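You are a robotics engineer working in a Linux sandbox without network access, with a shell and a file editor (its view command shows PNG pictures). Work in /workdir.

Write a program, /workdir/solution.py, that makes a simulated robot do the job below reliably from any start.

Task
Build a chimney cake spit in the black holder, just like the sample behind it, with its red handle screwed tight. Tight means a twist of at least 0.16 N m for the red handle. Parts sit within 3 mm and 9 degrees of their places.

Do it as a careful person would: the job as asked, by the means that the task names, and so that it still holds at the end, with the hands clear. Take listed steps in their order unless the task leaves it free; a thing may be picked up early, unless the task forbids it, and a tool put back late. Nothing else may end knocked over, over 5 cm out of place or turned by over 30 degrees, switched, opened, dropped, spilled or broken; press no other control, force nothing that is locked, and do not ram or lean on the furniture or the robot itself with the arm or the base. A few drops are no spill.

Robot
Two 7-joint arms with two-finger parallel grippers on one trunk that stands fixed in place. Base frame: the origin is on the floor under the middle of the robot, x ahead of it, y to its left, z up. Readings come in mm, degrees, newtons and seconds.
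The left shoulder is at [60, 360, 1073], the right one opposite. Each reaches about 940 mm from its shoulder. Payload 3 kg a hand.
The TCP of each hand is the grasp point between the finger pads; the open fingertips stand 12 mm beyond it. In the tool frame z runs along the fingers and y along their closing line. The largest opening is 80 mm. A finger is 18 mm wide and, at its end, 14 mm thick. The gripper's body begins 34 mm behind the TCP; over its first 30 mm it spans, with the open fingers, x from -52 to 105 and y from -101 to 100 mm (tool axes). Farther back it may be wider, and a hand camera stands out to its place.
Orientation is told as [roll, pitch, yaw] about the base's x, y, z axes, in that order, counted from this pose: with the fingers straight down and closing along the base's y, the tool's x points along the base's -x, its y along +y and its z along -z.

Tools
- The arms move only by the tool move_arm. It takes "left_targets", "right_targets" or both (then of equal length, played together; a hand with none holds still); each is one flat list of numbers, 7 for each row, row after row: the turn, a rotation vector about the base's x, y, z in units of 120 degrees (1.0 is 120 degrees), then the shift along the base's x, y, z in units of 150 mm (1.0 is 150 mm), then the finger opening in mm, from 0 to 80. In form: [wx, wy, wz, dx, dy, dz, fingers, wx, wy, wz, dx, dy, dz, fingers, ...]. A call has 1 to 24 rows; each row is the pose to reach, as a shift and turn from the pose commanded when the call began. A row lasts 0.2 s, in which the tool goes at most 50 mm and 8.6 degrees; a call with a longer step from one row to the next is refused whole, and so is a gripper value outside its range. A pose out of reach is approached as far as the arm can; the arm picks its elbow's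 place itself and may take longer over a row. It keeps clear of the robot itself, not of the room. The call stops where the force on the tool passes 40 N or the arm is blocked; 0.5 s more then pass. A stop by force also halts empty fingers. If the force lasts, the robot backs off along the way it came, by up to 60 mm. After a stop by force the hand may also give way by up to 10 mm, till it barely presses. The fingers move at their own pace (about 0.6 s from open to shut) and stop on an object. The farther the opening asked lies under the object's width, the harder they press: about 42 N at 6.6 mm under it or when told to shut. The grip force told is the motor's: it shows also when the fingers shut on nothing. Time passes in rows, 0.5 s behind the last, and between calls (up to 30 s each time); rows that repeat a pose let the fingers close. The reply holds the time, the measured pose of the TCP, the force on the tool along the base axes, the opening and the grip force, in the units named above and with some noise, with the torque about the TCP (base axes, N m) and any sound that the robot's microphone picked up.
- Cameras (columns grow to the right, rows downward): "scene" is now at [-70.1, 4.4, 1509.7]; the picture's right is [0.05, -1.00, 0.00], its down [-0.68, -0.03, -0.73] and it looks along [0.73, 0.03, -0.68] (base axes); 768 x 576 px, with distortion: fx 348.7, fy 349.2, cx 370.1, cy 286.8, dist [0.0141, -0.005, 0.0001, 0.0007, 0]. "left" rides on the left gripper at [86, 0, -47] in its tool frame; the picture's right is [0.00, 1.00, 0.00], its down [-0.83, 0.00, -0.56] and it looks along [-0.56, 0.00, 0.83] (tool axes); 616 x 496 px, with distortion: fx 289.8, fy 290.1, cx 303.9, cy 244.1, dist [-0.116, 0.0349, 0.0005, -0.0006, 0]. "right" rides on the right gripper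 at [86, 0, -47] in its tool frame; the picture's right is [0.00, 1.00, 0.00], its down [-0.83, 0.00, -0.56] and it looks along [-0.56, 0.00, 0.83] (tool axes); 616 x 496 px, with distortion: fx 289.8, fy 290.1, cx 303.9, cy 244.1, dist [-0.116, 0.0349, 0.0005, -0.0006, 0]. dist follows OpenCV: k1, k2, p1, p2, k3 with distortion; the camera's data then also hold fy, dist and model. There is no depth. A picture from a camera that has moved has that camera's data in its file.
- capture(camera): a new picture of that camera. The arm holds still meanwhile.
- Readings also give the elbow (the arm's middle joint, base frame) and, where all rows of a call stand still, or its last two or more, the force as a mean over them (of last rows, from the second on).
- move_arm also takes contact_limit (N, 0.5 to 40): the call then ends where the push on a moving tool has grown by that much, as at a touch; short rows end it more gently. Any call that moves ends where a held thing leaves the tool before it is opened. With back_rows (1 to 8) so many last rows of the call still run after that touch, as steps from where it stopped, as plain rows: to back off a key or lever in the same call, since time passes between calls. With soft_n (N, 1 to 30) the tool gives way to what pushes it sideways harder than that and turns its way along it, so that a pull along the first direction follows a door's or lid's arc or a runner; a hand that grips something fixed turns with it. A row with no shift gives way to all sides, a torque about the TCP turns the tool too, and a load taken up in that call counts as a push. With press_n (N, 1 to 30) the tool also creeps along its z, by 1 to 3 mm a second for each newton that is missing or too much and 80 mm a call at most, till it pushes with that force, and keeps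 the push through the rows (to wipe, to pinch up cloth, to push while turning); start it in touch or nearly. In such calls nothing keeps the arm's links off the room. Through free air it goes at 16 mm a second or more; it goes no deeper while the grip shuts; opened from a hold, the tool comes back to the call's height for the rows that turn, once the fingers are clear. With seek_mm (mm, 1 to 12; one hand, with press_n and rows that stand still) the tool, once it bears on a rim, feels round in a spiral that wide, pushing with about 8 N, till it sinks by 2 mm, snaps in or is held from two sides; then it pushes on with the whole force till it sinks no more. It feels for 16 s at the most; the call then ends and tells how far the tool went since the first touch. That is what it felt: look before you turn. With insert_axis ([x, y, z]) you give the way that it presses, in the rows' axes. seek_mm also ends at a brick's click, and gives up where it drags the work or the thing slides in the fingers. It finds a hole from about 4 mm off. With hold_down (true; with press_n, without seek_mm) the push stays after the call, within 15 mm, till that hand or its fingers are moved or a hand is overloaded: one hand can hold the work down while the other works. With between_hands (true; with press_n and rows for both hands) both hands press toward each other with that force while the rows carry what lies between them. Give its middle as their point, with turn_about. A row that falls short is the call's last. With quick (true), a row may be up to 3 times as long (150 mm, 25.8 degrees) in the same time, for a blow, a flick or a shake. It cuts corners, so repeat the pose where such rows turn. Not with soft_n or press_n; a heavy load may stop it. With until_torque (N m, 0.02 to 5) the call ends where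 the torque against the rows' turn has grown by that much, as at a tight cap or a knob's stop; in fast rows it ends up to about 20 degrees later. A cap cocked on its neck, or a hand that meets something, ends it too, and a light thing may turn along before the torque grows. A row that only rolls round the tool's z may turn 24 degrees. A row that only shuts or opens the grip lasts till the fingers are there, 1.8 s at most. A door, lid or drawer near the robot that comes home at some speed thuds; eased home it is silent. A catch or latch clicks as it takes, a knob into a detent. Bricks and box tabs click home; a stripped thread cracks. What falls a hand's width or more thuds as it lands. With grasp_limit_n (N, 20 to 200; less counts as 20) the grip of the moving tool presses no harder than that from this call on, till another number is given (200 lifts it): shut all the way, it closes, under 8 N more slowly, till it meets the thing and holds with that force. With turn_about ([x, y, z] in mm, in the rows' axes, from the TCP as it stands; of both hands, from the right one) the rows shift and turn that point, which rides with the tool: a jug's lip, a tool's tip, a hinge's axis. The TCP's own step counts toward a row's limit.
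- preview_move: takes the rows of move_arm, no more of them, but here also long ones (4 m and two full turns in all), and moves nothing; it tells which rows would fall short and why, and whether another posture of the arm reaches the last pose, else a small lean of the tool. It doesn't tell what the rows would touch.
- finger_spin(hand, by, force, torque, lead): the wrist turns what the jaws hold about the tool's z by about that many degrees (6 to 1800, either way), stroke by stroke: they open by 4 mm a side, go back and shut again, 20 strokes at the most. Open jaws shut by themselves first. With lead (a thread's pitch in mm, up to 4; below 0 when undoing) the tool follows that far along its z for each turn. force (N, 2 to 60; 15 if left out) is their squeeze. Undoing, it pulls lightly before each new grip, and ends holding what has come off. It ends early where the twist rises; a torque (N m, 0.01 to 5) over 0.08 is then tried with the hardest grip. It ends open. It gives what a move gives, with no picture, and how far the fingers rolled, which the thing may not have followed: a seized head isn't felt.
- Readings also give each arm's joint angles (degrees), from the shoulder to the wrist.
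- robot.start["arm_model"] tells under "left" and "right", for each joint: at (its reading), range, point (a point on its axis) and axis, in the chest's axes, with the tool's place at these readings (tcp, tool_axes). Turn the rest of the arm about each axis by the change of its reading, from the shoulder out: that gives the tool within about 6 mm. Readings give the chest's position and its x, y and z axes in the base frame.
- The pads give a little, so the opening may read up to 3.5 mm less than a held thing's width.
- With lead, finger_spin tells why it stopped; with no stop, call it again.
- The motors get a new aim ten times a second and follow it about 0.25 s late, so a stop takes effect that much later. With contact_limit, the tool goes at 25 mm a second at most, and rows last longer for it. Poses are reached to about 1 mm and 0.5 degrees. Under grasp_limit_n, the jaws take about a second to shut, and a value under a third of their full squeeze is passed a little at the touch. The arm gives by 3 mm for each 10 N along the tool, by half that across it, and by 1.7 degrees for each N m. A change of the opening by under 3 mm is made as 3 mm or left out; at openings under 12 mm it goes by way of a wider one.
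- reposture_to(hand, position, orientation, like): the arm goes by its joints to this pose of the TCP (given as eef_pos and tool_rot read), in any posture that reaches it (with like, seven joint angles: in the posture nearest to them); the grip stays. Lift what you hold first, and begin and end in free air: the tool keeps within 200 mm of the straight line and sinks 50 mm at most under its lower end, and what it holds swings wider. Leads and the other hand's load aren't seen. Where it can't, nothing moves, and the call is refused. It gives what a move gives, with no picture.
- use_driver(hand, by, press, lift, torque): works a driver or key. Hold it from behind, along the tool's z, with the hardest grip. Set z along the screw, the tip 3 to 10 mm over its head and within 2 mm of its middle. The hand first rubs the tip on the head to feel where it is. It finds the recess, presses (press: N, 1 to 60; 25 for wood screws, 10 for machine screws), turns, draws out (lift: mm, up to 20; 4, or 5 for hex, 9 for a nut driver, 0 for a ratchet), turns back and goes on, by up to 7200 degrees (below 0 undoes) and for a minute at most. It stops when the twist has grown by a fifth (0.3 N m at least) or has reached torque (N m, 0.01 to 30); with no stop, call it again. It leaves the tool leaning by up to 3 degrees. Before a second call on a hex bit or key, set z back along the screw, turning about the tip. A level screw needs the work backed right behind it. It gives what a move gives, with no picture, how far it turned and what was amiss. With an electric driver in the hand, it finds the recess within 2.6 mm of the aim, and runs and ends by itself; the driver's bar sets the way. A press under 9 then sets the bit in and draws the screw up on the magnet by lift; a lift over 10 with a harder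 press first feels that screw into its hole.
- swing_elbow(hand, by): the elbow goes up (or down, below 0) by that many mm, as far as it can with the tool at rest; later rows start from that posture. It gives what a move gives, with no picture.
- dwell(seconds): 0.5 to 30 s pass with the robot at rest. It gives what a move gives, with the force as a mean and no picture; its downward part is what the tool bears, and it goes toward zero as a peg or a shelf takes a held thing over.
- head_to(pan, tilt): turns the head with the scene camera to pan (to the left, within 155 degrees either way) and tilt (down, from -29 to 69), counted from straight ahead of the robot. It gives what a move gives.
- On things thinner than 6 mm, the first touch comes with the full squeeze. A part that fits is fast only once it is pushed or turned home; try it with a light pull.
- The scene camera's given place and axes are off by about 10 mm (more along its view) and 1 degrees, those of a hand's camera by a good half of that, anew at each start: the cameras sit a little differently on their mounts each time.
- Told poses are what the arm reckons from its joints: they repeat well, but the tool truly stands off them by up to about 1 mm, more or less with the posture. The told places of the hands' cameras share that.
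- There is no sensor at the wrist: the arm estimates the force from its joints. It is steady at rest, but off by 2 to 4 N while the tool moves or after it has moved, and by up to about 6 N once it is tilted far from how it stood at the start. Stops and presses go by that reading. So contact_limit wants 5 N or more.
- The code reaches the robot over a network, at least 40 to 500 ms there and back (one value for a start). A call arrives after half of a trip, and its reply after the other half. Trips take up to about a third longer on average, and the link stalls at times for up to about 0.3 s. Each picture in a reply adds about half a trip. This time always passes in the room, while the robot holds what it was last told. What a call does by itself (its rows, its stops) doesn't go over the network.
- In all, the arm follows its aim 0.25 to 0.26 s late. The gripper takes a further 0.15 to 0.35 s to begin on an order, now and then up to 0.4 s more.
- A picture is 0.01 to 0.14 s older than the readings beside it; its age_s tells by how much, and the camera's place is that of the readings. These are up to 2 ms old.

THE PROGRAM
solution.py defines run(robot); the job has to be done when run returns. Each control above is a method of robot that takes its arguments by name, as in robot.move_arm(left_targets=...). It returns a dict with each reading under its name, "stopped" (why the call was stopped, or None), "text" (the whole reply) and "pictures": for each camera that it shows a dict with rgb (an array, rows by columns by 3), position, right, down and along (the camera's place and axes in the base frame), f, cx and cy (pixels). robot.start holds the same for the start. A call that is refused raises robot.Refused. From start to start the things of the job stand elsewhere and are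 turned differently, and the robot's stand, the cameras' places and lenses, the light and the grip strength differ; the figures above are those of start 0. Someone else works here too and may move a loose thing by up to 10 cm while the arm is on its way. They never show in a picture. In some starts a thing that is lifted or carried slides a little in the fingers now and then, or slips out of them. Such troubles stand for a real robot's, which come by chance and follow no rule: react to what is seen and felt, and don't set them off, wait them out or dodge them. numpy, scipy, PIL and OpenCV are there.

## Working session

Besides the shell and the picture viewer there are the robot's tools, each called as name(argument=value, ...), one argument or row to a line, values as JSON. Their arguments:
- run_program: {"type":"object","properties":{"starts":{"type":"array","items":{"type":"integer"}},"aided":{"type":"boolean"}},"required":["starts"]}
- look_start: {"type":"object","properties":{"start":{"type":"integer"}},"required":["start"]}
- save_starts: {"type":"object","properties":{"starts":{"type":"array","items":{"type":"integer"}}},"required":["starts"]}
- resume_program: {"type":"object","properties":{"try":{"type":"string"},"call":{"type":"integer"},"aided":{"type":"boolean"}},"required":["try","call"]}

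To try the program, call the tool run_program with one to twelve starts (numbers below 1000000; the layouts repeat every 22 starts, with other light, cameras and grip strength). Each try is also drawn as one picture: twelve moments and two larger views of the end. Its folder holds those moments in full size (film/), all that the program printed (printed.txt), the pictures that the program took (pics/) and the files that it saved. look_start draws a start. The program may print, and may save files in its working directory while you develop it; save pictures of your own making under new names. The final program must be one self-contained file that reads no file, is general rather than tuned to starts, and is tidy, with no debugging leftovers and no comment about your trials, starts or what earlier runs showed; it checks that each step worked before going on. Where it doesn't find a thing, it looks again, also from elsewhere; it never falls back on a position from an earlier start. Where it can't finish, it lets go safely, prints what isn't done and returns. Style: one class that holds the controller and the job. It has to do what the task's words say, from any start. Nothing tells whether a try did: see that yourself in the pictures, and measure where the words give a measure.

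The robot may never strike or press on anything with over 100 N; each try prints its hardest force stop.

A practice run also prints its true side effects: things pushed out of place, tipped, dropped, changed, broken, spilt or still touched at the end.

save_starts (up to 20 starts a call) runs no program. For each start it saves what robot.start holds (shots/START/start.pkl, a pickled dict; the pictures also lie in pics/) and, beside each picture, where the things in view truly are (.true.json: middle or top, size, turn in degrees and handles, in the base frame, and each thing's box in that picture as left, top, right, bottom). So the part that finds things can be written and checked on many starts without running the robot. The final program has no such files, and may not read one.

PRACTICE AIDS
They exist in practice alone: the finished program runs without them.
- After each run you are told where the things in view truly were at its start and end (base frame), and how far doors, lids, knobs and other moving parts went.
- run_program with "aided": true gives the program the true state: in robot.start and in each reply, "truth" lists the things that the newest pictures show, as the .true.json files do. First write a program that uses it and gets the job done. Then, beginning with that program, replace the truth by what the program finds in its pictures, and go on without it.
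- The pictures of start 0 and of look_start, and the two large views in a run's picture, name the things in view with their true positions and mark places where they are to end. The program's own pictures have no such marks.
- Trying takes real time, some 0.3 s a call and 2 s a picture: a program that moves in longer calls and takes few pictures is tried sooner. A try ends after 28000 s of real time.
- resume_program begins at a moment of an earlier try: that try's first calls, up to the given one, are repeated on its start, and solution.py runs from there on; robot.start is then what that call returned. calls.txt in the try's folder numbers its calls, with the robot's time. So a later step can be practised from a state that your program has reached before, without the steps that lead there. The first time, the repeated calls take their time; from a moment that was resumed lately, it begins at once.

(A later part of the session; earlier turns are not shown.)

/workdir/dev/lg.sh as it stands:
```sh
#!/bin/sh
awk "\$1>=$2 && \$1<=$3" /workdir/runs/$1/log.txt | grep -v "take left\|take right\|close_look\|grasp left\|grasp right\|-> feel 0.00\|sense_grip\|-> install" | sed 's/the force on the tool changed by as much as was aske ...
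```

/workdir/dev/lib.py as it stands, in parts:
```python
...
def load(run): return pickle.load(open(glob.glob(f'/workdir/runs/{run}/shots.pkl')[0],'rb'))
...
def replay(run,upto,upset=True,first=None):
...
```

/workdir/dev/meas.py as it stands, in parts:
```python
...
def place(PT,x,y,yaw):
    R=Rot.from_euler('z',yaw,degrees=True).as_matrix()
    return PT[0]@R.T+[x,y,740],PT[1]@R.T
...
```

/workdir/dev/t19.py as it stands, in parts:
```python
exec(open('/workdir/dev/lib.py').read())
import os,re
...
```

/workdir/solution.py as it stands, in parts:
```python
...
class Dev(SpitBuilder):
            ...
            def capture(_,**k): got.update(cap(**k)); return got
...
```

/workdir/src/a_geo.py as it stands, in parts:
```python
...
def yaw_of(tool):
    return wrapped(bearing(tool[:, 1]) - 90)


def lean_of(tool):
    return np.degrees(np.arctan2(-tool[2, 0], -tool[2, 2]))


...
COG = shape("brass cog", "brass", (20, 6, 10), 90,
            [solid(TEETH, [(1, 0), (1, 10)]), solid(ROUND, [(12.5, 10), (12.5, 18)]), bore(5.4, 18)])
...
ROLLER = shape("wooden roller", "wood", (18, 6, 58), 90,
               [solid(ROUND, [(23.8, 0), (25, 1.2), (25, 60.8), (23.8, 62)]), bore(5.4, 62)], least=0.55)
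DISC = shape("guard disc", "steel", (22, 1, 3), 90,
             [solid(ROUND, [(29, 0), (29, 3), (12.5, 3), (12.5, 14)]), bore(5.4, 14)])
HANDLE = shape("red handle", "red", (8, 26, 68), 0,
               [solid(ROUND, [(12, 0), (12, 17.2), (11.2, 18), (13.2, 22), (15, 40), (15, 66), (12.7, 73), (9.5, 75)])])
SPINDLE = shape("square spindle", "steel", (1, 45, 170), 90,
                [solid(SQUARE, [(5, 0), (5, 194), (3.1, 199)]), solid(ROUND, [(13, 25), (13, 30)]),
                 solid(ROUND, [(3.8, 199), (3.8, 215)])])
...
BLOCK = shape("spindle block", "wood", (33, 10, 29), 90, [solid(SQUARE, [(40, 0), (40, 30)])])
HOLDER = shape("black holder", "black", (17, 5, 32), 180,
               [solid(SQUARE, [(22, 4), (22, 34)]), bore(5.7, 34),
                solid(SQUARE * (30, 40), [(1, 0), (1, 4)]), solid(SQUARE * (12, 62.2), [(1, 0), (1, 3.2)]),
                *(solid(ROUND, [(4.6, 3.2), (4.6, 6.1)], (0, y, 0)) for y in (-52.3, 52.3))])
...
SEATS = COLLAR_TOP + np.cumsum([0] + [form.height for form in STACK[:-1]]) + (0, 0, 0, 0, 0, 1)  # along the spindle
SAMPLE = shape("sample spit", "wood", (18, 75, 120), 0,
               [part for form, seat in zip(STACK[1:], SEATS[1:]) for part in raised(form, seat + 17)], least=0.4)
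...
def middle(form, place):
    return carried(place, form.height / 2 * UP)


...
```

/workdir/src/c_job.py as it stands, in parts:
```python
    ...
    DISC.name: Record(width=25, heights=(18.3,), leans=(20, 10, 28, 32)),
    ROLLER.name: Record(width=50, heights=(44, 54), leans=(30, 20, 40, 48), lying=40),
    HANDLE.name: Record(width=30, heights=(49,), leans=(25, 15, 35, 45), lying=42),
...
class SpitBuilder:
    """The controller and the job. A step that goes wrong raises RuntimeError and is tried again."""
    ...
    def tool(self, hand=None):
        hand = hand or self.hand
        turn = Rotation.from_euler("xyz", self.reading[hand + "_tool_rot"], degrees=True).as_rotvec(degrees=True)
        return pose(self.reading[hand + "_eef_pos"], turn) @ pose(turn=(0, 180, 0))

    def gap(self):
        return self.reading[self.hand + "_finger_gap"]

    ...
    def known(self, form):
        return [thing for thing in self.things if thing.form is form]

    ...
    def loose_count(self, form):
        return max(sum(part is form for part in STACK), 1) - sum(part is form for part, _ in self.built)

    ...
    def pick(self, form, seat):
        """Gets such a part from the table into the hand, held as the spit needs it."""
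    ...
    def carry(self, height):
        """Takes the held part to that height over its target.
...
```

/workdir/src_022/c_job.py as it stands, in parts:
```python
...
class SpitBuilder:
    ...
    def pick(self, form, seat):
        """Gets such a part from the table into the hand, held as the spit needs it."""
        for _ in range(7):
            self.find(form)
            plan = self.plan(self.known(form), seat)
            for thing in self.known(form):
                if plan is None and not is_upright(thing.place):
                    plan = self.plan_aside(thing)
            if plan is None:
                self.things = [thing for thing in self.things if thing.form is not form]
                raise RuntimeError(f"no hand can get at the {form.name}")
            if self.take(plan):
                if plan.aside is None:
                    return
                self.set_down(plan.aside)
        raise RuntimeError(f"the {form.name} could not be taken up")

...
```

View /workdir/dev/a.png

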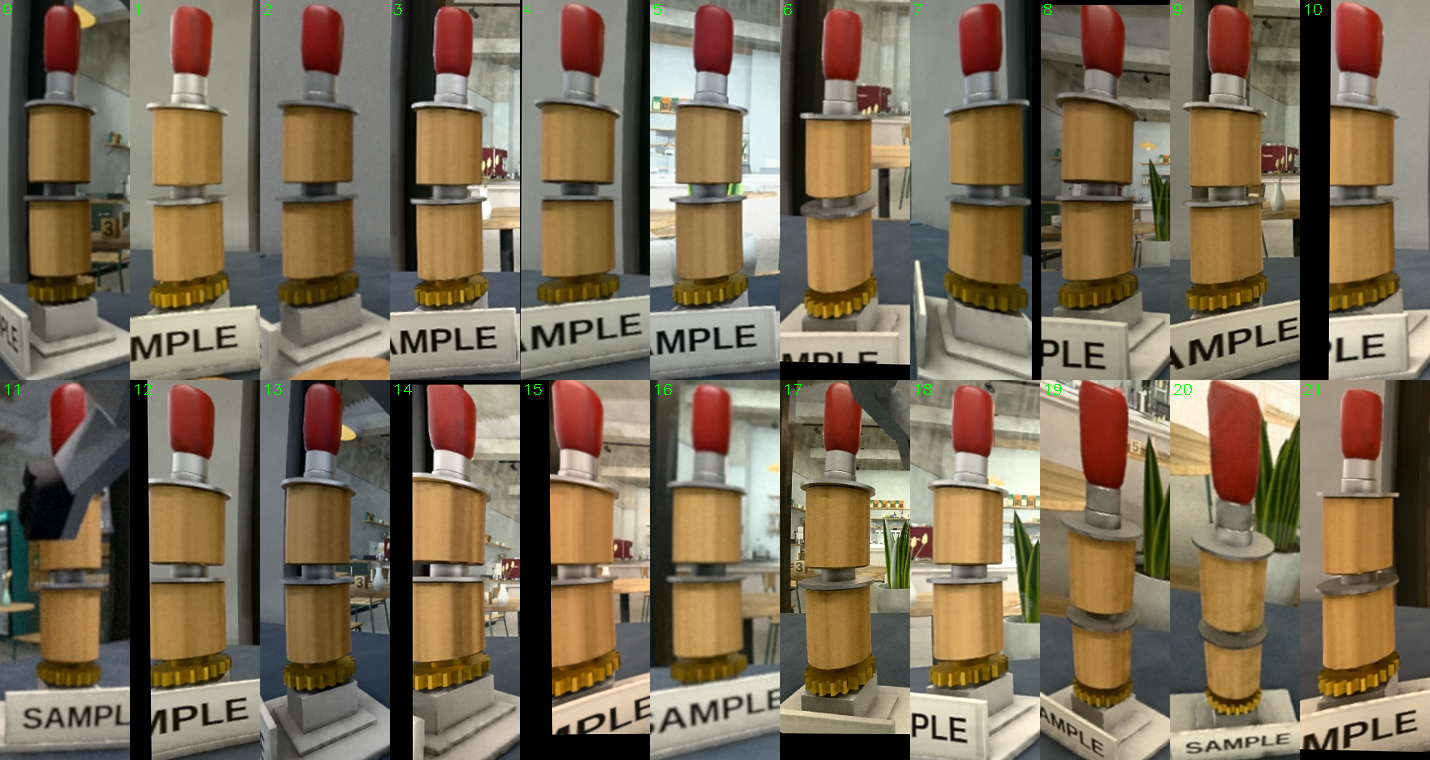

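run_program(
  starts=[56,61,62,63,64,65,66,67,68,69,70,71],
  aided=true,
)

```text
start 56: the program ran to its end; ended at 669 s after 306 calls; force stops 0; side effects: none; picture: runs/034_start56/film.png
truly, at the start (base frame, mm): square spindle middle [916.0, -135.0, 852.0], turned -92.0 degrees; brass cog middle [701.0, 180.0, 749.0], turned -83.0 degrees; wooden roller middle [822.0, 164.0, 771.0], turned -98.0 degrees; guard disc middle [787.0, -141.0, 747.0], turned -65.0 degrees; wooden roller middle [769.0, 277.0, 771.0], turned -90.0 degrees; guard disc middle [694.0, 257.0, 747.0], turned -84.0 degrees; red handle middle [724.0, -303.0, 777.0], turned -84.0 degrees; spindle block middle [916.0, -135.0, 755.0], turned -92.0 degrees
truly, at the end (base frame, mm): square spindle middle [770.0, 0.0, 856.0], turned -92.0 degrees; brass cog middle [770.0, 0.0, 788.0], turned -90.0 degrees; wooden roller middle [770.0, 0.0, 904.0], turned -92.0 degrees; guard disc middle [770.0, 0.0, 942.0], turned -91.0 degrees; wooden roller middle [769.0, 0.0, 828.0], turned -92.0 degrees; guard disc middle [770.0, -1.0, 866.0], turned -91.0 degrees; red handle middle [770.0, 0.0, 987.0], turned -61.0 degrees
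224.0 take failed wooden roller [ 18.4 -85. -0.6] yaw -4 tilt 0/0
337.9 ERROR the held thing left the tool in install:wooden roller pick>take
clock 669.0 feels 34

start 61: the program ran to its end; ended at 631 s after 280 calls; force stops 0; side effects: none; picture: runs/034_start61/film.png
truly, at the start (base frame, mm): square spindle middle [927.0, -168.0, 852.0], turned -113.0 degrees; brass cog middle [733.0, 164.0, 749.0], turned -53.0 degrees; wooden roller middle [716.0, 75.0, 771.0], turned -89.0 degrees; guard disc middle [637.0, -35.0, 747.0], turned -25.0 degrees; wooden roller middle [849.0, 323.0, 771.0], turned -120.0 degrees; guard disc middle [611.0, 242.0, 747.0], turned -83.0 degrees; red handle middle [650.0, -166.0, 777.0], turned -110.0 degrees; sample spit middle [918.0, 26.0, 886.0], turned -101.0 degrees
truly, at the end (base frame, mm): brass cog middle [770.0, 0.0, 788.0], turned -4.0 degrees; wooden roller middle [770.0, 0.0, 828.0], turned -93.0 degrees; guard disc middle [770.0, 0.0, 942.0], turned -4.0 degrees; wooden roller middle [770.0, -1.0, 904.0], turned 179.0 degrees; guard disc middle [770.0, -1.0, 866.0], turned -91.0 degrees; red handle middle [770.0, 0.0, 987.0], turned -94.0 degrees
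209.4 let go high brass cog 20
396.7 ERROR the held thing left the tool in install:guard disc pick>take
clock 631.0 feels 33

start 62: the program ran to its end; ended at 648 s after 321 calls; force stops 0; side effects: none; picture: runs/034_start62/film.png
truly, at the start (base frame, mm): square spindle middle [863.0, -152.0, 852.0], turned -119.0 degrees; brass cog middle [651.0, 141.0, 749.0], turned -92.0 degrees; wooden roller middle [742.0, 102.0, 771.0], turned -68.0 degrees; guard disc middle [665.0, -125.0, 747.0], turned -26.0 degrees; wooden roller middle [861.0, 311.0, 771.0], turned -130.0 degrees; guard disc middle [709.0, 294.0, 747.0], turned -82.0 degrees; red handle middle [716.0, -335.0, 777.0], turned -70.0 degrees; spindle block middle [863.0, -152.0, 755.0], turned -119.0 degrees
truly, at the end (base frame, mm): square spindle middle [770.0, 0.0, 856.0], turned -91.0 degrees; brass cog middle [770.0, 0.0, 788.0], turned -88.0 degrees; wooden roller middle [770.0, -1.0, 828.0], turned -2.0 degrees; guard disc middle [770.0, 0.0, 942.0], turned -4.0 degrees; wooden roller middle [770.0, 0.0, 904.0], turned 179.0 degrees; guard disc middle [770.0, -1.0, 866.0], turned -92.0 degrees; red handle middle [770.0, 0.0, 987.0], turned -37.0 degrees
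247.4 ERROR the held thing left the tool in install:guard disc pick>take
367.0 heard: thud
367.0 ERROR the held thing left the tool in install:guard disc put_on>engage>travel
406.4 ERROR the held thing left the tool in install:guard disc pick>take
431.1 heard: thud
431.1 ERROR the held thing left the tool in install:guard disc put_on>engage>travel
clock 647.5 feels 36

start 63: the program ran to its end; ended at 534 s after 256 calls; force stops 0; side effects: none; picture: runs/034_start63/film.png
truly, at the start (base frame, mm): square spindle middle [845.0, -171.0, 852.0], turned -80.0 degrees; brass cog middle [682.0, 73.0, 749.0], turned -59.0 degrees; wooden roller middle [829.0, 115.0, 771.0], turned -88.0 degrees; guard disc middle [683.0, -63.0, 747.0], turned -50.0 degrees; wooden roller middle [831.0, 208.0, 771.0], turned -155.0 degrees; guard disc middle [688.0, 238.0, 747.0], turned -110.0 degrees; red handle middle [864.0, -306.0, 777.0], turned -81.0 degrees; spindle block middle [845.0, -171.0, 755.0], turned -80.0 degrees
truly, at the end (base frame, mm): square spindle middle [770.0, 0.0, 856.0], turned -91.0 degrees; brass cog middle [770.0, -1.0, 788.0], turned -91.0 degrees; wooden roller middle [769.0, -1.0, 904.0], turned -91.0 degrees; guard disc middle [770.0, -1.0, 942.0], turned -88.0 degrees; wooden roller middle [769.0, 0.0, 828.0], turned -91.0 degrees; guard disc middle [770.0, -1.0, 866.0], turned -92.0 degrees; red handle middle [770.0, 0.0, 987.0], turned -82.0 degrees

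clock 533.9 feels 32

start 64: the program ran to its end; ended at 480 s after 211 calls; force stops 0; side effects: spit roller on the floor; picture: runs/034_start64/film.png
truly, at the start (base frame, mm): square spindle middle [848.0, -121.0, 852.0], turned -70.0 degrees; brass cog middle [770.0, 91.0, 749.0], turned -94.0 degrees; wooden roller middle [760.0, 188.0, 771.0], turned -84.0 degrees; guard disc middle [639.0, -129.0, 747.0], turned -65.0 degrees; wooden roller middle [808.0, 299.0, 771.0], turned -129.0 degrees; guard disc middle [666.0, 122.0, 747.0], turned -100.0 degrees; red handle middle [797.0, -238.0, 777.0], turned -111.0 degrees; spindle block middle [848.0, -121.0, 755.0], turned -70.0 degrees
truly, at the end (base frame, mm): square spindle middle [770.0, 0.0, 856.0], turned -87.0 degrees; brass cog middle [771.0, -1.0, 788.0], turned -87.0 degrees; guard disc middle [771.0, 0.0, 866.0], turned -87.0 degrees; wooden roller middle [771.0, 0.0, 828.0], turned -87.0 degrees; guard disc middle [666.0, 122.0, 747.0], turned -100.0 degrees; red handle middle [797.0, -238.0, 777.0], turned -111.0 degrees; spindle block middle [848.0, -121.0, 755.0], turned -70.0 degrees
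166.8 heard: thud
166.8 ERROR the held thing left the tool in install:brass cog put_on>engage>travel
374.1 heard: thud
374.1 ERROR the held thing left the tool in install:wooden roller put_on>engage>travel
375.7 heard: thud, thud
469.1 ERROR no wooden roller is to be seen within reach in install:wooden roller pick
480.0 GAVE UP [('woode', [344.0, 216.0, 25.0], 90)]
clock 480.0 feels 21

start 65: the program ran to its end; ended at 607 s after 283 calls; force stops 0; side effects: none; picture: runs/034_start65/film.png
truly, at the start (base frame, mm): square spindle middle [913.0, -141.0, 852.0], turned -88.0 degrees; brass cog middle [831.0, 78.0, 749.0], turned -45.0 degrees; wooden roller middle [713.0, 114.0, 771.0], turned -92.0 degrees; guard disc middle [638.0, -48.0, 747.0], turned -63.0 degrees; wooden roller middle [817.0, 212.0, 771.0], turned -112.0 degrees; guard disc middle [728.0, 270.0, 747.0], turned -90.0 degrees; red handle middle [736.0, -159.0, 777.0], turned -129.0 degrees
truly, at the end (base frame, mm): square spindle middle [770.0, 0.0, 856.0], turned -91.0 degrees; brass cog middle [771.0, -1.0, 788.0], turned -1.0 degrees; wooden roller middle [770.0, -1.0, 828.0], turned -92.0 degrees; guard disc middle [771.0, -1.0, 942.0], turned -90.0 degrees; wooden roller middle [771.0, 0.0, 904.0], turned -92.0 degrees; guard disc middle [771.0, -1.0, 866.0], turned -91.0 degrees; red handle middle [770.0, 0.0, 987.0], turned -126.0 degrees
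153.0 take failed brass cog [-4.3 6.1 -0.3] yaw 9 tilt 0/0
168.0 ERROR the held thing left the tool in install:brass cog pick>take
303.0 ERROR the held thing left the tool in install:guard disc pick>take
clock 607.3 feels 34

start 66: the program ran to its end; ended at 513 s after 247 calls; force stops 0; side effects: spit roller on the floor; picture: runs/034_start66/film.png
truly, at the start (base frame, mm): square spindle middle [877.0, -105.0, 852.0], turned -75.0 degrees; brass cog middle [677.0, 128.0, 749.0], turned -91.0 degrees; wooden roller middle [776.0, 144.0, 771.0], turned -106.0 degrees; guard disc middle [723.0, -177.0, 747.0], turned -41.0 degrees; wooden roller middle [803.0, 225.0, 771.0], turned -124.0 degrees; guard disc middle [708.0, 265.0, 747.0], turned -126.0 degrees; red handle middle [645.0, -254.0, 777.0], turned -97.0 degrees
truly, at the end (base frame, mm): square spindle middle [770.0, 0.0, 856.0], turned -88.0 degrees; brass cog middle [770.0, -1.0, 788.0], turned -87.0 degrees; wooden roller middle [771.0, 0.0, 828.0], turned -88.0 degrees; guard disc middle [723.0, -177.0, 747.0], turned -41.0 degrees; guard disc middle [771.0, -1.0, 866.0], turned -178.0 degrees; red handle middle [645.0, -254.0, 777.0], turned -97.0 degrees; spindle block middle [856.0, -82.0, 755.0], turned -78.0 degrees
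99.3 slid slide [42.6 0. 28.3] [0.1 0. 0. ] squa at [ 876.5 -105.3 799.3] err [-0.5 -0.3 51.8] yaw 1 tilt 0/0 NOM [ -0.1 -0.2 102.9] yaw 1 tilt 0/0
105.3 slid slide [26.9 -0. 17.2] [0. 0. 0.] squa at [849.8 -79.6 802. ] err [-1.4 0.4 32.5] yaw 0 tilt 0/1 NOM [-0.6 0.6 64.4] yaw 0 tilt 0/1
205.1 pecked square spindle [-1.8 -0.9 -0. ]
291.3 take failed wooden roller [-38.6 70.9 -0.5] yaw 2 tilt 0/0
405.5 heard: thud
405.5 ERROR the held thing left the tool in install:wooden roller put_on>engage>travel
407.0 heard: thud
501.0 ERROR no wooden roller is to be seen within reach in install:wooden roller pick
512.5 GAVE UP [('woode', [12.0, 395.0, 25.0], 90)]
clock 512.5 feels 33

start 67: the program ran to its end; ended at 669 s after 328 calls; force stops 0; side effects: none; picture: runs/034_start67/film.png
truly, at the start (base frame, mm): square spindle middle [825.0, -134.0, 852.0], turned -124.0 degrees; brass cog middle [674.0, 93.0, 749.0], turned -74.0 degrees; wooden roller middle [801.0, 110.0, 771.0], turned -109.0 degrees; guard disc middle [643.0, -44.0, 747.0], turned -83.0 degrees; wooden roller middle [801.0, 296.0, 771.0], turned -134.0 degrees; guard disc middle [662.0, 292.0, 747.0], turned -101.0 degrees; red handle middle [734.0, -215.0, 777.0], turned -76.0 degrees; sample spit middle [951.0, 229.0, 886.0], turned -72.0 degrees
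truly, at the end (base frame, mm): square spindle middle [770.0, 0.0, 856.0], turned -90.0 degrees; brass cog middle [769.0, 0.0, 788.0], turned -4.0 degrees; wooden roller middle [770.0, 0.0, 904.0], turned -90.0 degrees; guard disc middle [770.0, 0.0, 866.0], turned -90.0 degrees; wooden roller middle [769.0, 0.0, 828.0], turned -90.0 degrees; guard disc middle [770.0, 0.0, 942.0], turned -93.0 degrees; red handle middle [770.0, 0.0, 987.0], turned -79.0 degrees
166.7 pecked square spindle [-1.8 0. -0. ]
195.4 heard: thud
195.4 ERROR the held thing left the tool in install:brass cog put_on>engage>travel
239.7 heard: thud
239.7 ERROR the held thing left the tool in install:brass cog put_on>engage>travel
295.1 slid slide [ 1. -0. -2.6] [-0. -0. -0.1] bras at [ 768. 1.1 1002.7] err [-1.9 1.1 2.7] yaw 0 tilt 0/0 NOM [-0.3 0.5 0.5] yaw 0 tilt 0/0
315.7 let go high brass cog 12
397.9 slid slide [ 0.5 -0. -2.7] [-0. -0. -0.] guar at [ 767.9 2. 1002.1] err [-1.1 0.9 2.1] yaw 0 tilt 0/0 NOM [ 0.1 0.2 -0.2] yaw 0 tilt 0/0
496.3 slid slide [ 0.6 -0. -2.4] [-0. 0. -0.] guar at [ 768.2 1.8 1002.3] err [-0.8 0.8 2.3] yaw 0 tilt 0/0 NOM [0.6 0.3 0.3] yaw -0 tilt 0/0
clock 668.7 feels 44

start 68: the program ran to its end; ended at 514 s after 254 calls; force stops 0; side effects: none; picture: runs/034_start68/film.png
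truly, at the start (base frame, mm): square spindle middle [914.0, -185.0, 852.0], turned -113.0 degrees; brass cog middle [671.0, 90.0, 749.0], turned -62.0 degrees; wooden roller middle [809.0, 108.0, 771.0], turned -56.0 degrees; guard disc middle [721.0, -208.0, 747.0], turned -49.0 degrees; wooden roller middle [792.0, 209.0, 771.0], turned -85.0 degrees; guard disc middle [601.0, 205.0, 747.0], turned -98.0 degrees; red handle middle [603.0, -166.0, 777.0], turned -120.0 degrees; sample spit middle [952.0, 241.0, 886.0], turned -118.0 degrees; spindle block middle [914.0, -185.0, 755.0], turned -113.0 degrees
truly, at the end (base frame, mm): square spindle middle [770.0, 0.0, 856.0], turned -92.0 degrees; brass cog middle [770.0, 0.0, 788.0], turned -95.0 degrees; wooden roller middle [770.0, 1.0, 904.0], turned -3.0 degrees; guard disc middle [770.0, 0.0, 942.0], turned -1.0 degrees; wooden roller middle [770.0, 0.0, 828.0], turned -94.0 degrees; guard disc middle [770.0, 0.0, 866.0], turned -94.0 degrees; red handle middle [770.0, 0.0, 987.0], turned -106.0 degrees

clock 513.8 feels 32

start 69: the program ran to its end; ended at 502 s after 253 calls; force stops 0; side effects: none; picture: runs/034_start69/film.png
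truly, at the start (base frame, mm): square spindle middle [895.0, -130.0, 852.0], turned -119.0 degrees; brass cog middle [633.0, 85.0, 749.0], turned -99.0 degrees; wooden roller middle [823.0, 136.0, 771.0], turned -43.0 degrees; guard disc middle [755.0, -139.0, 747.0], turned -87.0 degrees; wooden roller middle [851.0, 234.0, 771.0], turned -150.0 degrees; guard disc middle [651.0, 227.0, 747.0], turned -81.0 degrees; red handle middle [718.0, -276.0, 777.0], turned -101.0 degrees
truly, at the end (base frame, mm): square spindle middle [770.0, 0.0, 856.0], turned -92.0 degrees; brass cog middle [771.0, -1.0, 788.0], turned -92.0 degrees; wooden roller middle [771.0, 0.0, 904.0], turned -2.0 degrees; guard disc middle [771.0, 0.0, 942.0], turned -93.0 degrees; wooden roller middle [771.0, 0.0, 828.0], turned -93.0 degrees; guard disc middle [771.0, -1.0, 866.0], turned -92.0 degrees; red handle middle [770.0, 0.0, 987.0], turned -91.0 degrees

clock 501.7 feels 32

start 70: the program ran to its end; ended at 493 s after 250 calls; force stops 0; side effects: none; picture: runs/034_start70/film.png
truly, at the start (base frame, mm): square spindle middle [847.0, -123.0, 852.0], turned -85.0 degrees; brass cog middle [716.0, 65.0, 749.0], turned -73.0 degrees; wooden roller middle [782.0, 175.0, 771.0], turned -50.0 degrees; guard disc middle [678.0, -30.0, 747.0], turned -45.0 degrees; wooden roller middle [755.0, 276.0, 771.0], turned -148.0 degrees; guard disc middle [671.0, 165.0, 747.0], turned -107.0 degrees; red handle middle [619.0, -247.0, 777.0], turned -74.0 degrees; spindle block middle [847.0, -123.0, 755.0], turned -85.0 degrees
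truly, at the end (base frame, mm): square spindle middle [770.0, 0.0, 856.0], turned -91.0 degrees; brass cog middle [770.0, 0.0, 788.0], turned -90.0 degrees; wooden roller middle [770.0, 0.0, 904.0], turned -92.0 degrees; guard disc middle [770.0, 0.0, 942.0], turned -87.0 degrees; wooden roller middle [770.0, 0.0, 828.0], turned -91.0 degrees; guard disc middle [770.0, 0.0, 866.0], turned -92.0 degrees; red handle middle [770.0, 0.0, 987.0], turned -49.0 degrees

clock 493.1 feels 32

start 71: the program ran to its end; ended at 543 s after 275 calls; force stops 0; side effects: none; picture: runs/034_start71/film.png
truly, at the start (base frame, mm): square spindle middle [815.0, -220.0, 852.0], turned -76.0 degrees; brass cog middle [732.0, 130.0, 749.0], turned -78.0 degrees; wooden roller middle [844.0, 138.0, 771.0], turned -44.0 degrees; guard disc middle [614.0, -84.0, 747.0], turned -67.0 degrees; wooden roller middle [850.0, 280.0, 771.0], turned -117.0 degrees; guard disc middle [713.0, 259.0, 747.0], turned -108.0 degrees; red handle middle [717.0, -199.0, 777.0], turned -74.0 degrees; spindle block middle [815.0, -220.0, 755.0], turned -76.0 degrees
truly, at the end (base frame, mm): square spindle middle [770.0, 0.0, 856.0], turned -1.0 degrees; brass cog middle [770.0, 0.0, 788.0], turned -92.0 degrees; wooden roller middle [770.0, 1.0, 904.0], turned -1.0 degrees; guard disc middle [770.0, 1.0, 942.0], turned -91.0 degrees; wooden roller middle [770.0, 1.0, 828.0], turned -92.0 degrees; guard disc middle [770.0, 1.0, 866.0], turned -92.0 degrees; red handle middle [770.0, 0.0, 987.0], turned -64.0 degrees

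clock 543.0 feels 32
```

```bash
cd /workdir; cat dev/t14.py; python3 dev/t14.py | tail -70
```

```text
exec(open('dev/lib.py').read())
import re,os
for run in sorted(os.listdir('runs')):
    if not os.path.exists(f'runs/{run}/log.txt') or run<(sys.argv[1] if len(sys.argv)>1 else '0'): continue
    L=open(f'runs/{run}/log.txt').read().split('\n')
    ev=[i for i,l in enumerate(L) if ('ERROR' in l and 'left the' in l) or 'FORCED' in l]
    if not ev: continue
    S=load(run)
    for i in ev:
        name=[n for n in FORMS if n in L[i]]
        if not name: continue
        name=name[0]
        pics=[int(l.split()[2]) for l in L[i:] if l.split()[1:2]==['pic']]
        if not pics: continue
        before=[t['centre'] for x in S[:pics[0]] for t in x['truth'] if t['name']==name]
        new=[t for x in S[pics[0]:pics[0]+5] for t in x['truth'] if t['name']==name and min(np.linalg.norm(np.array(before)-t['centre'],axis=1))>2]
        t=new[-1] if new else None
        print(run,'F' if 'FORCED' in L[i] else 'n',name.split()[-1],t and ([int(c) for c in t['centre']],t['tilt'],int(np.hypot(t['centre'][0]-60,abs(t['centre'][1])-360))))
023_start10 F roller ([770, 0, 828], 0, 796)
023_start10 F disc ([770, 0, 866], 0, 796)
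023_start10 F roller ([766, 302, 771], 0, 708)
023_start10 F disc ([716, -24, 747], 180, 737)
023_start10 F handle ([662, -84, 755], 90, 662)
023_start11 F cog ([632, 79, 749], 0, 637)
023_start11 F roller ([821, 57, 765], 90, 819)
023_start11 n disc None
023_start11 F disc ([718, 141, 747], 0, 693)
023_start11 n roller ([709, 75, 765], 90, 708)
023_start11 F roller ([914, 121, 765], 90, 886)
023_start12 F cog ([673, 108, 749], 0, 662)
023_start12 F roller ([771, 282, 771], 0, 715)
023_start12 F disc ([699, 171, 747], 0, 666)
023_start12 F roller None
023_start12 F disc ([718, -143, 747], 0, 692)
023_start12 F handle ([712, -109, 777], 0, 698)
023_start13 F cog ([674, 10, 749], 0, 706)
023_start13 F roller ([706, 229, 773], 5, 659)
023_start13 F disc ([691, 150, 747], 0, 665)
023_start13 F roller ([781, 153, 771], 0, 750)
023_start13 F disc ([637, -84, 747], 0, 639)
023_start13 F handle ([672, -103, 755], 90, 663)
024_start14 F spindle ([927, -125, 749], 93, 898)
024_start16 F spindle ([736, -54, 760], 99, 742)
024_start17 F spindle ([844, -293, 750], 92, 786)
024_start17 n spindle ([797, -321, 749], 93, 738)
024_start19 F spindle ([775, -65, 751], 92, 773)
024_start19 n spindle ([679, -248, 749], 93, 629)
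024_start20 F spindle ([701, -92, 749], 93, 694)
026_start41 n disc ([938, 305, 747], 0, 879)
028_start24 n cog ([694, 56, 749], 0, 703)
028_start24 n disc ([644, 137, 747], 0, 625)
028_start24 n roller ([902, 137, 765], 90, 871)
028_start25 n roller ([783, 317, 765], 90, 724)
028_start25 n disc ([771, 0, 866], 0, 796)
028_start36 n roller ([672, 202, 765], 90, 632)
028_start36 n handle ([684, -245, 777], 0, 634)
028_start37 n cog ([771, 1, 788], 0, 796)
028_start37 n roller ([865, 239, 771], 0, 814)
030_start29 n disc ([699, -43, 747], 0, 713)
031_start24 n roller ([770, 0, 904], 0, 796)
031_start27 n roller ([772, -1, 1029], 0, 797)
031_start27 n roller ([771, -1, 828], 0, 796)
031_start27 n disc ([674, -8, 747], 0, 707)
031_start41 n disc ([688, 219, 747], 0, 643)
031_start43 n roller ([718, 51, 774], 174, 726)
031_start44 n disc ([770, 0, 942], 0, 796)
031_start45 n roller ([839, 303, 765], 90, 781)
031_start45 n disc ([771, -1, 866], 0, 796)
033_start49 n disc ([709, 119, 747], 0, 692)
033_start50 n roller ([771, 0, 904], 0, 796)
033_start56 n roller ([738, 126, 765], 90, 717)
033_start56 n disc ([770, -1, 866], 0, 795)
033_start57 n roller ([352, -638, 25], 90, 403)
033_start57 n roller ([797, 158, 771], 0, 764)
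033_start60 n roller ([963, -5, 765], 90, 970)
034_start56 n roller ([770, 0, 904], 0, 796)
034_start61 n disc ([770, -1, 942], 0, 795)
034_start62 n disc ([770, -1, 866], 0, 795)
034_start62 n disc ([701, -43, 747], 0, 715)
034_start62 n disc ([654, -65, 747], 0, 663)
034_start62 n disc ([654, -65, 747], 0, 663)
034_start64 n cog None
034_start64 n roller ([344, 216, 25], 90, 318)
034_start65 n cog ([771, -1, 788], 0, 796)
034_start65 n disc ([770, -1, 866], 0, 795)
034_start66 n roller ([12, 395, 25], 90, 59)
034_start67 n cog ([686, 51, 749], 0, 698)
034_start67 n cog ([695, 18, 749], 0, 721)
```

```bash
cd /workdir && dev/lg.sh 034_start64 355 385; dev/lg.sh 034_start66 385 412; dev/lg.sh 033_start57 225 275 | tail -20
```

```text
 358.1 pic 41 [ 20 29 7 103 -8 23 5]
 358.1 -> seat guard disc 0.78
 358.1 install left wooden roller 124.00 0
 358.1 pick left wooden roller 124.00
 358.1 plan left wooden roller 124.00
 358.1 -> left cost 5.5 [758.5 187.9 784.7] y-22 l30 turn 0
 358.1 travel left [730.7 199.2 896.7] y-22 l30
 361.2 pic 42 [ 0 30 13 116 -3 5 -10]
 361.2 stock hold[770 0] spit[968 75] bloc[ 849 -120] hand[ 795 -237] roll[759 188] disc[665 122]
 361.2 -> wood at [758.9 188.3 740.7] err [-1.1 0.3 0.7] yaw 0 tilt 0/0
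 365.1 feel left [758.9 188.3 784.7] y-24 l30
 369.6 -> grasp True
 371.8 -> took wooden roller 
 371.8 put_on left 124.00
 371.8 engage left 215.00 2.00
 371.8 travel left [ 769.7 -0. 1043.5] y-30 l30
 374.1 !! heard: thud
 374.1 row 8 (left hand): the held thing left the tool; the commanded pose is now the measured one [725.2 88.6 971. ] y-28 l30 [1.9, 0.3, -0.3] [-0.12, 0.09, 0.14]
 374.1 !! ERROR the held thing left the tool in install:wooden roller put_on>engage>travel
 374.1 let_go_safely left
 375.7 !! heard: thud, thud
 375.7 install left wooden roller 124.00 1
 375.7 survey left left
 375.7 travel left [ 610. 160. 1060.7] y0 l8
 381.6 pic 43 [ 17 3 4 118 -4 51 23]
 381.6 stock hold[770 0] spit[968 75] bloc[ 849 -120] hand[ 795 -237] disc[665 122]
 381.6 lift_over left wooden roller 124.00
 381.6 travel left [711.7 29.4 995.4] y-27 l25
 386.8 pic 35 [ 25 3 -5 118 -3 51 22]
 386.8 stock hold[770 0] spit[1062 100] bloc[857 -81] hand[ 646 -255] roll[840 157] disc[ 723 -178]
 386.8 lift_over left guard disc 110.00
 386.8 travel left [711.7 29.9 956. ] y-27 l25
 390.5 pic 36 [ 24 29 3 104 -3 22 2]
 390.5 -> seat guard disc 0.63
 390.5 install left wooden roller 124.00 0
 390.5 pick left wooden roller 124.00
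 390.5 plan left wooden roller 124.00
 390.5 -> left cost 6.3 [840.2 157.3 783.5] y-56 l30 turn 0
 390.5 travel left [823.5 182.3 895.5] y-56 l30
 393.6 pic 37 [-11 49 28 85 5 30 -56]
 393.6 stock hold[770 0] spit[1062 100] bloc[857 -81] hand[ 646 -255] roll[841 158] disc[ 723 -178]
 393.6 -> wood at [841. 158.1 739.5] err [-0. 1.1 -0.5] yaw 0 tilt 0/0
 396.0 feel left [841. 158.1 783.5] y-55 l30
 400.5 -> grasp True
 402.6 -> took wooden roller 
 402.6 put_on left 124.00
 402.6 engage left 215.00 2.00
 402.6 travel left [ 770. 0.3 1041.5] y-20 l30
 405.5 !! heard: thud
 405.5 row 10 (left hand): the held thing left the tool; the commanded pose is now the measured one [ 727.4 51.4 1010.7] y-25 l30 [-1.6, -1.2, 1.8] [0.14, -0.08, -0.05]
 405.5 !! ERROR the held thing left the tool in install:wooden roller put_on>engage>travel
 405.5 let_go_safely left
 407.0 !! heard: thud
 407.0 install left wooden roller 124.00 1
 407.0 survey left left
 407.0 travel left [ 610. 160. 1059.5] y0 l8
 253.8 engage left 215.00 2.00
 253.8 travel left [ 769.8 -0. 1042.7] y-20 l20
 255.3 row 3 (left hand): the held thing left the tool; the commanded pose is now the measured one [782.3 136.7 886.9] y-22 l20 [-1.5, -0.3, -0.6] [0.09, 0.0, 0.12]
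 255.3 !! ERROR the held thing left the tool in install:wooden roller put_on>engage>travel
 255.3 let_go_safely left
 256.9 install left wooden roller 48.00 2
 256.9 survey left left
 256.9 travel left [ 610. 160. 1059.8] y0 l8
 263.0 pic 35 [ 20 3 0 118 -3 51 22]
 263.0 stock hold[770 0] spit[968 -1] bloc[ 869 -149] hand[ 693 -250] roll[797 159] disc[685 196] disc[ 670 -160]
 263.0 lift_over left wooden roller 48.00
 263.0 travel left [711.4 29.6 918.2] y-27 l25
 268.6 pic 36 [ 21 33 6 104 -9 18 6]
 268.6 travel left [705. -9.2 918.2] y8 l25
 271.4 pic 37 [ 45 37 -16 96 -13 30 53]
 271.4 travel left [738.9 57.7 918.2] y-62 l25
 275.0 pic 38 [ -4 40 30 96 -4 29 -42]
 275.0 not on spit wooden roller None 0.01 0.083333336
 275.0 lift_over left wooden roller 194
 275.0 travel left [ 711.4 29.6 1064.2] y-27 l25
```

```bash
cd /workdir && grep -h "left the tool;" runs/0[23]*/log.txt | wc -l; for r in runs/02[3-9]* runs/03*; do grep -B1 -A3 "ERROR the held thing left the tool in install:wooden" $r/log.txt | sed "s/the commanded pose is now the measured one//; s/   */ /g" | grep -v "install left\|survey\|let_go\|ERROR" | cut -c1-110 | sed "s|^|$(basename $r) |"; done; sed -n 1,3p runs/034_start64/calls.txt; awk '$0 ~ / 3[56][0-9]\./' runs/034_start64/calls.txt | cut -c1-100 | head -20
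```

```text
58
023_start11  546.9 stop stopped in row 6 (left hand): the held thing left the tool; [760.5 117.6 818.3] y-35 l15 [-0.4, -0
023_start11  548.2 lift_over left wooden roller 124.00
028_start24  392.2 stop stopped in row 12 (left hand): the held thing left the tool; [ 791. 59. 1036.8] y-51 l20 [1.0, -2.
028_start25  235.5 stop stopped in row 8 (left hand): the held thing left the tool; [756.3 171.9 943.1] y-49 l30 [-0.9, 0.
028_start36  194.9 stop stopped in row 6 (left hand): the held thing left the tool; [724.6 116.2 933.1] y3 l30 [0.6, 2.3, 
028_start37  317.3 stop stopped in row 4 (left hand): the held thing left the tool; [837.7 217.3 892.4] y13 l30 [1.4, -0.3
031_start24  320.6 stop stopped in row 7 (left hand): the held thing left the tool; [808.7 109.1 839.9] y-57 l30 [-0.7, -1
031_start27  224.7 stop stopped in row 7 (left hand): the held thing left the tool; [848.8 280.9 839.4] y-46 l30 [0.2, -3.
031_start27 --
031_start27  250.6 stop stopped in row 6 (left hand): the held thing left the tool; [860.4 304.5 838.4] y-39 l30 [0.8, -2.
031_start43  293.1 stop stopped in row 8 (left hand): the held thing left the tool; [748.4 98.2 966.7] y-28 l30 [-0.2, -0.
031_start45  223.7 stop stopped in row 6 (left hand): the held thing left the tool; [762.3 185.8 925.7] y-35 l30 [2.5, 2.2
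033_start50  307.0 stop stopped in row 7 (left hand): the held thing left the tool; [835.2 158.8 839. ] y-30 l30 [-1.2, 0.
033_start56  214.4 stop stopped in row 14 (left hand): the held thing left the tool; [ 710.7 30.5 1041.6] y-20 l30 [3.5, 0
033_start57  208.3 stop stopped in row 12 (left hand): the held thing left the tool; [ 707.8 55.2 1024.2] y-40 l30 [-0.4, 
033_start57  209.9 !! heard: thud, thud
033_start57 --
033_start57  255.3 stop stopped in row 3 (left hand): the held thing left the tool; [782.3 136.7 886.9] y-22 l20 [-1.5, -0
033_start60  285.8 stop stopped in row 4 (left hand): the held thing left the tool; [810.6 130.1 896.6] y-29 l30 [1.0, -2.
034_start56  337.9 stop stopped in row 7 (left hand): the held thing left the tool; [822.3 164.9 838.4] y-7 l30 [3.5, 1.5,
034_start64  374.1 stop stopped in row 8 (left hand): the held thing left the tool; [725.2 88.6 971. ] y-28 l30 [1.9, 0.3,
034_start64  375.7 !! heard: thud, thud
034_start66  405.5 stop stopped in row 10 (left hand): the held thing left the tool; [ 727.4 51.4 1010.7] y-25 l30 [-1.6, 
034_start66  407.0 !! heard: thud
1 3.2 s move_arm
2 5.0 s move_arm
3 5.2 s capture
150 350.3 s move_arm
151 352.6 s move_arm
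152 352.9 s capture
153 358.1 s move_arm
154 358.3 s capture
155 361.2 s move_arm
156 361.4 s capture
157 365.1 s move_arm
158 367.8 s move_arm
159 369.6 s move_armgrep: runs/026_start24/log.txt: No such file or directory
grep: runs/026_start25/log.txt: No such file or directory
grep: runs/026_start27/log.txt: No such file or directory
grep: runs/026_start36/log.txt: No such file or directory
grep: runs/026_start37/log.txt: No such file or directory
grep: runs/026_start40/log.txt: No such file or directory
grep: runs/027_start2/log.txt: No such file or directory
```

```bash
cd /workdir && cat > dev/mkres.py <<'EOF'
# usage: mkres.py RUN TIME_OF_SLIP "variant code"  -> solution.py that resumes before that roller's pick
exec(open('/workdir/dev/lib.py').read())
import base64,re
CASES={'034_start64':374.1,'034_start66':405.5,'033_start57':208.3,'033_start60':285.8,'033_start56':214.4,'031_start43':293.1,'031_start45':223.7,'028_start24':392.2,'028_start25':235.5,'028_start36':194.9}
states=[]
for run,t in CASES.items():
    L=[l for l in open(f'runs/{run}/log.txt').read().split('\n') if l.strip() and float(l.split()[0])<t]
    i=max(i for i,l in enumerate(L) if l.split()[1]=='pick'); t0=float(L[i].split()[0])
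    pic=[int(l.split()[2]) for l in L[:i] if l.split()[1]=='pic'][-1]
    S=load(run); x=S[pic]
    call=min(((abs(float(l.split()[1])-t0),int(l.split()[0])) for l in open(f'runs/{run}/calls.txt') if 'capture' in l))[1]
    b,v=replay(run,pic,False,pic-3)
    st=dict(t0=t0,run=run,hand=x['hand'],holder={h:p.tolist() for h,p in x['holder'].items()},table=float(x['table']),mount={y['hand']:y['mount'].tolist() for y in S},tint={y['hand']:y['tint'].tolist() for y in S},
      built=[(n,float(z)) for n,z in S[pic+1]['built']],things=[(t.form.name,t.place.tolist()) for t in b.things])
    states.append(st); print(run,'call',call,t0)
json.dump(states,open('dev/res_states.json','w'))
EOF
cat > dev/res_tail.py <<'EOF'

def run(robot):
    st=min(STATES,key=lambda s:abs(s['t0']-robot.start['clock']))
    b=SpitBuilder(robot); F={f.name:f for f in (COG,ROLLER,DISC,HANDLE,SPINDLE,BLOCK,HOLDER,SAMPLE)}
    b.hand=st['hand']; b.holder={h:np.array(p) for h,p in st['holder'].items()}; b.table=st['table']
    b.mount={h:np.array(p) for h,p in st['mount'].items()}; b.table_tint={h:np.array(p,np.float32) for h,p in st['tint'].items()}
    b.built=[(F[n],z) for n,z in st['built']]; b.things=[Record(form=F[n],place=np.array(p),view=None) for n,p in st['things']]
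    b.things=[t for t in b.things if b.loose_count(t.form)]
    try:
        b.pick(ROLLER,SEATS[len(b.built)-1]); print(st['run'],'grip',b.reading['left_grip_force'],b.gap())
        b.carry(SPINDLE.height+35); print('carried')
    except RuntimeError as e:
        print(str(e)[:60],b.tool()[:3,3].round(),round(yaw_of(b.tool())),round(lean_of(b.tool())),b.gap()); t0=b.reading['clock']; last=None; out=[]
        still=[middle(t.form,t.place) for t in b.known(ROLLER)]+[(770,0,828)]
        for k in range(12):
            r=robot.capture(camera='scene')
            T=[([int(c) for c in t['centre']],t['tilt']) for t in r['truth'] if t['name']==ROLLER.name and np.linalg.norm(np.array(still)-t['centre'],axis=1).min()>8]
            if T==last: break
            out.append('%.1f %s'%(r['clock']-t0,T)); last=T
            if k>2: robot.dwell(seconds=.5*(k-2))
        print(*out)
EOF
cat > dev/res.sh <<'EOF'
#!/bin/sh
cd /workdir; cat ${1:-src}/a_geo.py ${1:-src}/b_vis.py ${1:-src}/c_job.py > solution.py; echo "STATES=$(cat dev/res_states.json)" >> solution.py; cat dev/res_tail.py >> solution.py; python3 -c "import solution"
EOF
chmod +x dev/res.sh; python3 dev/mkres.py && dev/res.sh
```

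```text
034_start64 call 154 358.1
034_start66 call 190 390.5
033_start57 call 83 187.3
033_start60 call 135 272.8
033_start56 call 85 196.0
031_start43 call 134 278.9
031_start45 call 89 202.9
028_start24 call 159 375.6
028_start25 call 90 218.1
028_start36 call 78 176.5
```

resume_program(
  try="034_start64",
  call=154,
  aided=true,
)

```text
start 64: the program crashed; ended at 374 s after 8 calls; force stops 0; side effects: none; picture: runs/035_start64/film.png
truly, at the start (base frame, mm): square spindle middle [848.0, -121.0, 852.0], turned -70.0 degrees; brass cog middle [770.0, 91.0, 749.0], turned -94.0 degrees; wooden roller middle [760.0, 188.0, 771.0], turned -84.0 degrees; guard disc middle [639.0, -129.0, 747.0], turned -65.0 degrees; wooden roller middle [808.0, 299.0, 771.0], turned -129.0 degrees; guard disc middle [666.0, 122.0, 747.0], turned -100.0 degrees; red handle middle [797.0, -238.0, 777.0], turned -111.0 degrees; spindle block middle [848.0, -121.0, 755.0], turned -70.0 degrees
truly, at the end (base frame, mm): square spindle middle [770.0, 0.0, 856.0], turned -87.0 degrees; brass cog middle [771.0, -1.0, 788.0], turned -87.0 degrees; wooden roller middle [643.0, 44.0, 765.0], turned -53.0 degrees; guard disc middle [771.0, 0.0, 866.0], turned -87.0 degrees; wooden roller middle [771.0, 0.0, 828.0], turned -87.0 degrees; guard disc middle [666.0, 122.0, 747.0], turned -100.0 degrees; red handle middle [797.0, -238.0, 777.0], turned -111.0 degrees; sample spit middle [970.0, 75.0, 886.0], turned -79.0 degrees; spindle block middle [848.0, -121.0, 755.0], turned -70.0 degrees
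034_start64 grip 30.6 49.6
stopped in row 8 (left hand): the held thing left the tool;  [726.  88. 971.] -28 30 0.0
Traceback (most recent call last):
  File "solution.py", line 1496, in run
    b.carry(SPINDLE.height+35); print('carried')
    ~~~~~~~^^^^^^^^^^^^^^^^^^^
  File "solution.py", line 1261, in carry
    self.travel(self.holding_at(height), settle=3)
    ~~~~~~~~~~~^^^^^^^^^^^^^^^^^^^^^^^^^^^^^^^^^^^
  File "solution.py", line 804, in travel
    self.move(*self.route(goal), step=25 if self.held else 45, settle=settle)
    ~~~~~~~~~^^^^^^^^^^^^^^^^^^^^^^^^^^^^^^^^^^^^^^^^^^^^^^^^^^^^^^^^^^^^^^^^
  File "solution.py", line 693, in move
    raise RuntimeError(stopped)
RuntimeError: stopped in row 8 (left hand): the held thing left the tool; the commanded pose is now the measured one

During handling of the above exception, another exception occurred:

Traceback (most recent call last):
  File "solution.py", line 1504, in run
    out.append('%.1f %s'%(r['clock']-t0,T)); last=T
                          ~^^^^^^^^^
KeyError: 'clock'
```

resume_program(
  try="034_start66",
  call=190,
  aided=true,
)

```text
start 66: the program crashed; ended at 406 s after 8 calls; force stops 0; side effects: spit roller on the floor; picture: runs/036_start66/film.png
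truly, at the start (base frame, mm): square spindle middle [877.0, -105.0, 852.0], turned -75.0 degrees; brass cog middle [677.0, 128.0, 749.0], turned -91.0 degrees; wooden roller middle [776.0, 144.0, 771.0], turned -106.0 degrees; guard disc middle [723.0, -177.0, 747.0], turned -41.0 degrees; wooden roller middle [803.0, 225.0, 771.0], turned -124.0 degrees; guard disc middle [708.0, 265.0, 747.0], turned -126.0 degrees; red handle middle [645.0, -254.0, 777.0], turned -97.0 degrees
truly, at the end (base frame, mm): square spindle middle [770.0, 0.0, 856.0], turned -88.0 degrees; brass cog middle [770.0, -1.0, 788.0], turned -87.0 degrees; wooden roller middle [771.0, 0.0, 828.0], turned -88.0 degrees; guard disc middle [723.0, -177.0, 747.0], turned -41.0 degrees; wooden roller middle [-191.0, 341.0, 48.0], turned -114.0 degrees; guard disc middle [771.0, -1.0, 866.0], turned -178.0 degrees; red handle middle [645.0, -254.0, 777.0], turned -97.0 degrees; spindle block middle [856.0, -82.0, 755.0], turned -78.0 degrees; sample spit middle [1060.0, 100.0, 886.0], turned -121.0 degrees
034_start66 grip 36.0 49.8
stopped in row 10 (left hand): the held thing left the tool; [ 728.   51. 1012.] -26 30 0.0
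Traceback (most recent call last):
  File "solution.py", line 1496, in run
    b.carry(SPINDLE.height+35); print('carried')
    ~~~~~~~^^^^^^^^^^^^^^^^^^^
  File "solution.py", line 1261, in carry
    self.travel(self.holding_at(height), settle=3)
    ~~~~~~~~~~~^^^^^^^^^^^^^^^^^^^^^^^^^^^^^^^^^^^
  File "solution.py", line 804, in travel
    self.move(*self.route(goal), step=25 if self.held else 45, settle=settle)
    ~~~~~~~~~^^^^^^^^^^^^^^^^^^^^^^^^^^^^^^^^^^^^^^^^^^^^^^^^^^^^^^^^^^^^^^^^
  File "solution.py", line 693, in move
    raise RuntimeError(stopped)
RuntimeError: stopped in row 10 (left hand): the held thing left the tool; the commanded pose is now the measured one

During handling of the above exception, another exception occurred:

Traceback (most recent call last):
  File "solution.py", line 1504, in run
    out.append('%.1f %s'%(r['clock']-t0,T)); last=T
                          ~^^^^^^^^^
KeyError: 'clock'
```

resume_program(
  try="033_start57",
  call=83,
  aided=true,
)

```text
start 57: the program crashed; ended at 209 s after 9 calls; force stops 0; side effects: spit roller on the floor; picture: runs/037_start57/film.png
truly, at the start (base frame, mm): square spindle middle [869.0, -150.0, 852.0], turned -79.0 degrees; brass cog middle [608.0, 70.0, 749.0], turned -71.0 degrees; wooden roller middle [806.0, 168.0, 771.0], turned -93.0 degrees; guard disc middle [670.0, -162.0, 747.0], turned -50.0 degrees; wooden roller middle [713.0, 282.0, 771.0], turned -100.0 degrees; guard disc middle [685.0, 195.0, 747.0], turned -66.0 degrees; red handle middle [695.0, -249.0, 777.0], turned -130.0 degrees
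truly, at the end (base frame, mm): square spindle middle [770.0, 0.0, 856.0], turned -91.0 degrees; brass cog middle [771.0, 0.0, 788.0], turned -92.0 degrees; wooden roller middle [806.0, 168.0, 771.0], turned -93.0 degrees; guard disc middle [670.0, -162.0, 747.0], turned -50.0 degrees; wooden roller middle [571.0, 17.0, 765.0], turned -153.0 degrees; guard disc middle [685.0, 195.0, 747.0], turned -66.0 degrees; red handle middle [695.0, -249.0, 777.0], turned -130.0 degrees; sample spit middle [966.0, 0.0, 886.0], turned -120.0 degrees; spindle block middle [869.0, -150.0, 755.0], turned -79.0 degrees
033_start57 grip 21.0 49.8
stopped in row 12 (left hand): the held thing left the tool; [ 707.   58. 1021.] -41 30 39.8
Traceback (most recent call last):
  File "solution.py", line 1496, in run
    b.carry(SPINDLE.height+35); print('carried')
    ~~~~~~~^^^^^^^^^^^^^^^^^^^
  File "solution.py", line 1261, in carry
    self.travel(self.holding_at(height), settle=3)
    ~~~~~~~~~~~^^^^^^^^^^^^^^^^^^^^^^^^^^^^^^^^^^^
  File "solution.py", line 804, in travel
    self.move(*self.route(goal), step=25 if self.held else 45, settle=settle)
    ~~~~~~~~~^^^^^^^^^^^^^^^^^^^^^^^^^^^^^^^^^^^^^^^^^^^^^^^^^^^^^^^^^^^^^^^^
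  File "solution.py", line 693, in move
    raise RuntimeError(stopped)
RuntimeError: stopped in row 12 (left hand): the held thing left the tool; the commanded pose is now the measured one

During handling of the above exception, another exception occurred:

Traceback (most recent call last):
  File "solution.py", line 1504, in run
    out.append('%.1f %s'%(r['clock']-t0,T)); last=T
                          ~^^^^^^^^^
KeyError: 'clock'
```

```bash
cd /workdir && python3 - <<'EOF'
s=open('dev/res_tail.py').read()
s=s.replace("out.append('%.1f %s'%(r['clock']-t0,T))","out.append(str(T)[1:-1])").replace("range(12)","range(7)").replace("if k>2: robot.dwell(seconds=.5*(k-2))","if k>0: robot.dwell(seconds=.5*k)")
open('dev/res_tail.py','w').write(s)
EOF
rm -rf var; cp -r src var; sed -i 's/heights=(44, 54), leans=(30, 20, 40, 48)/heights=(44,), leans=(10,)/' var/c_job.py; dev/res.sh var
```

```text
(no output)
```

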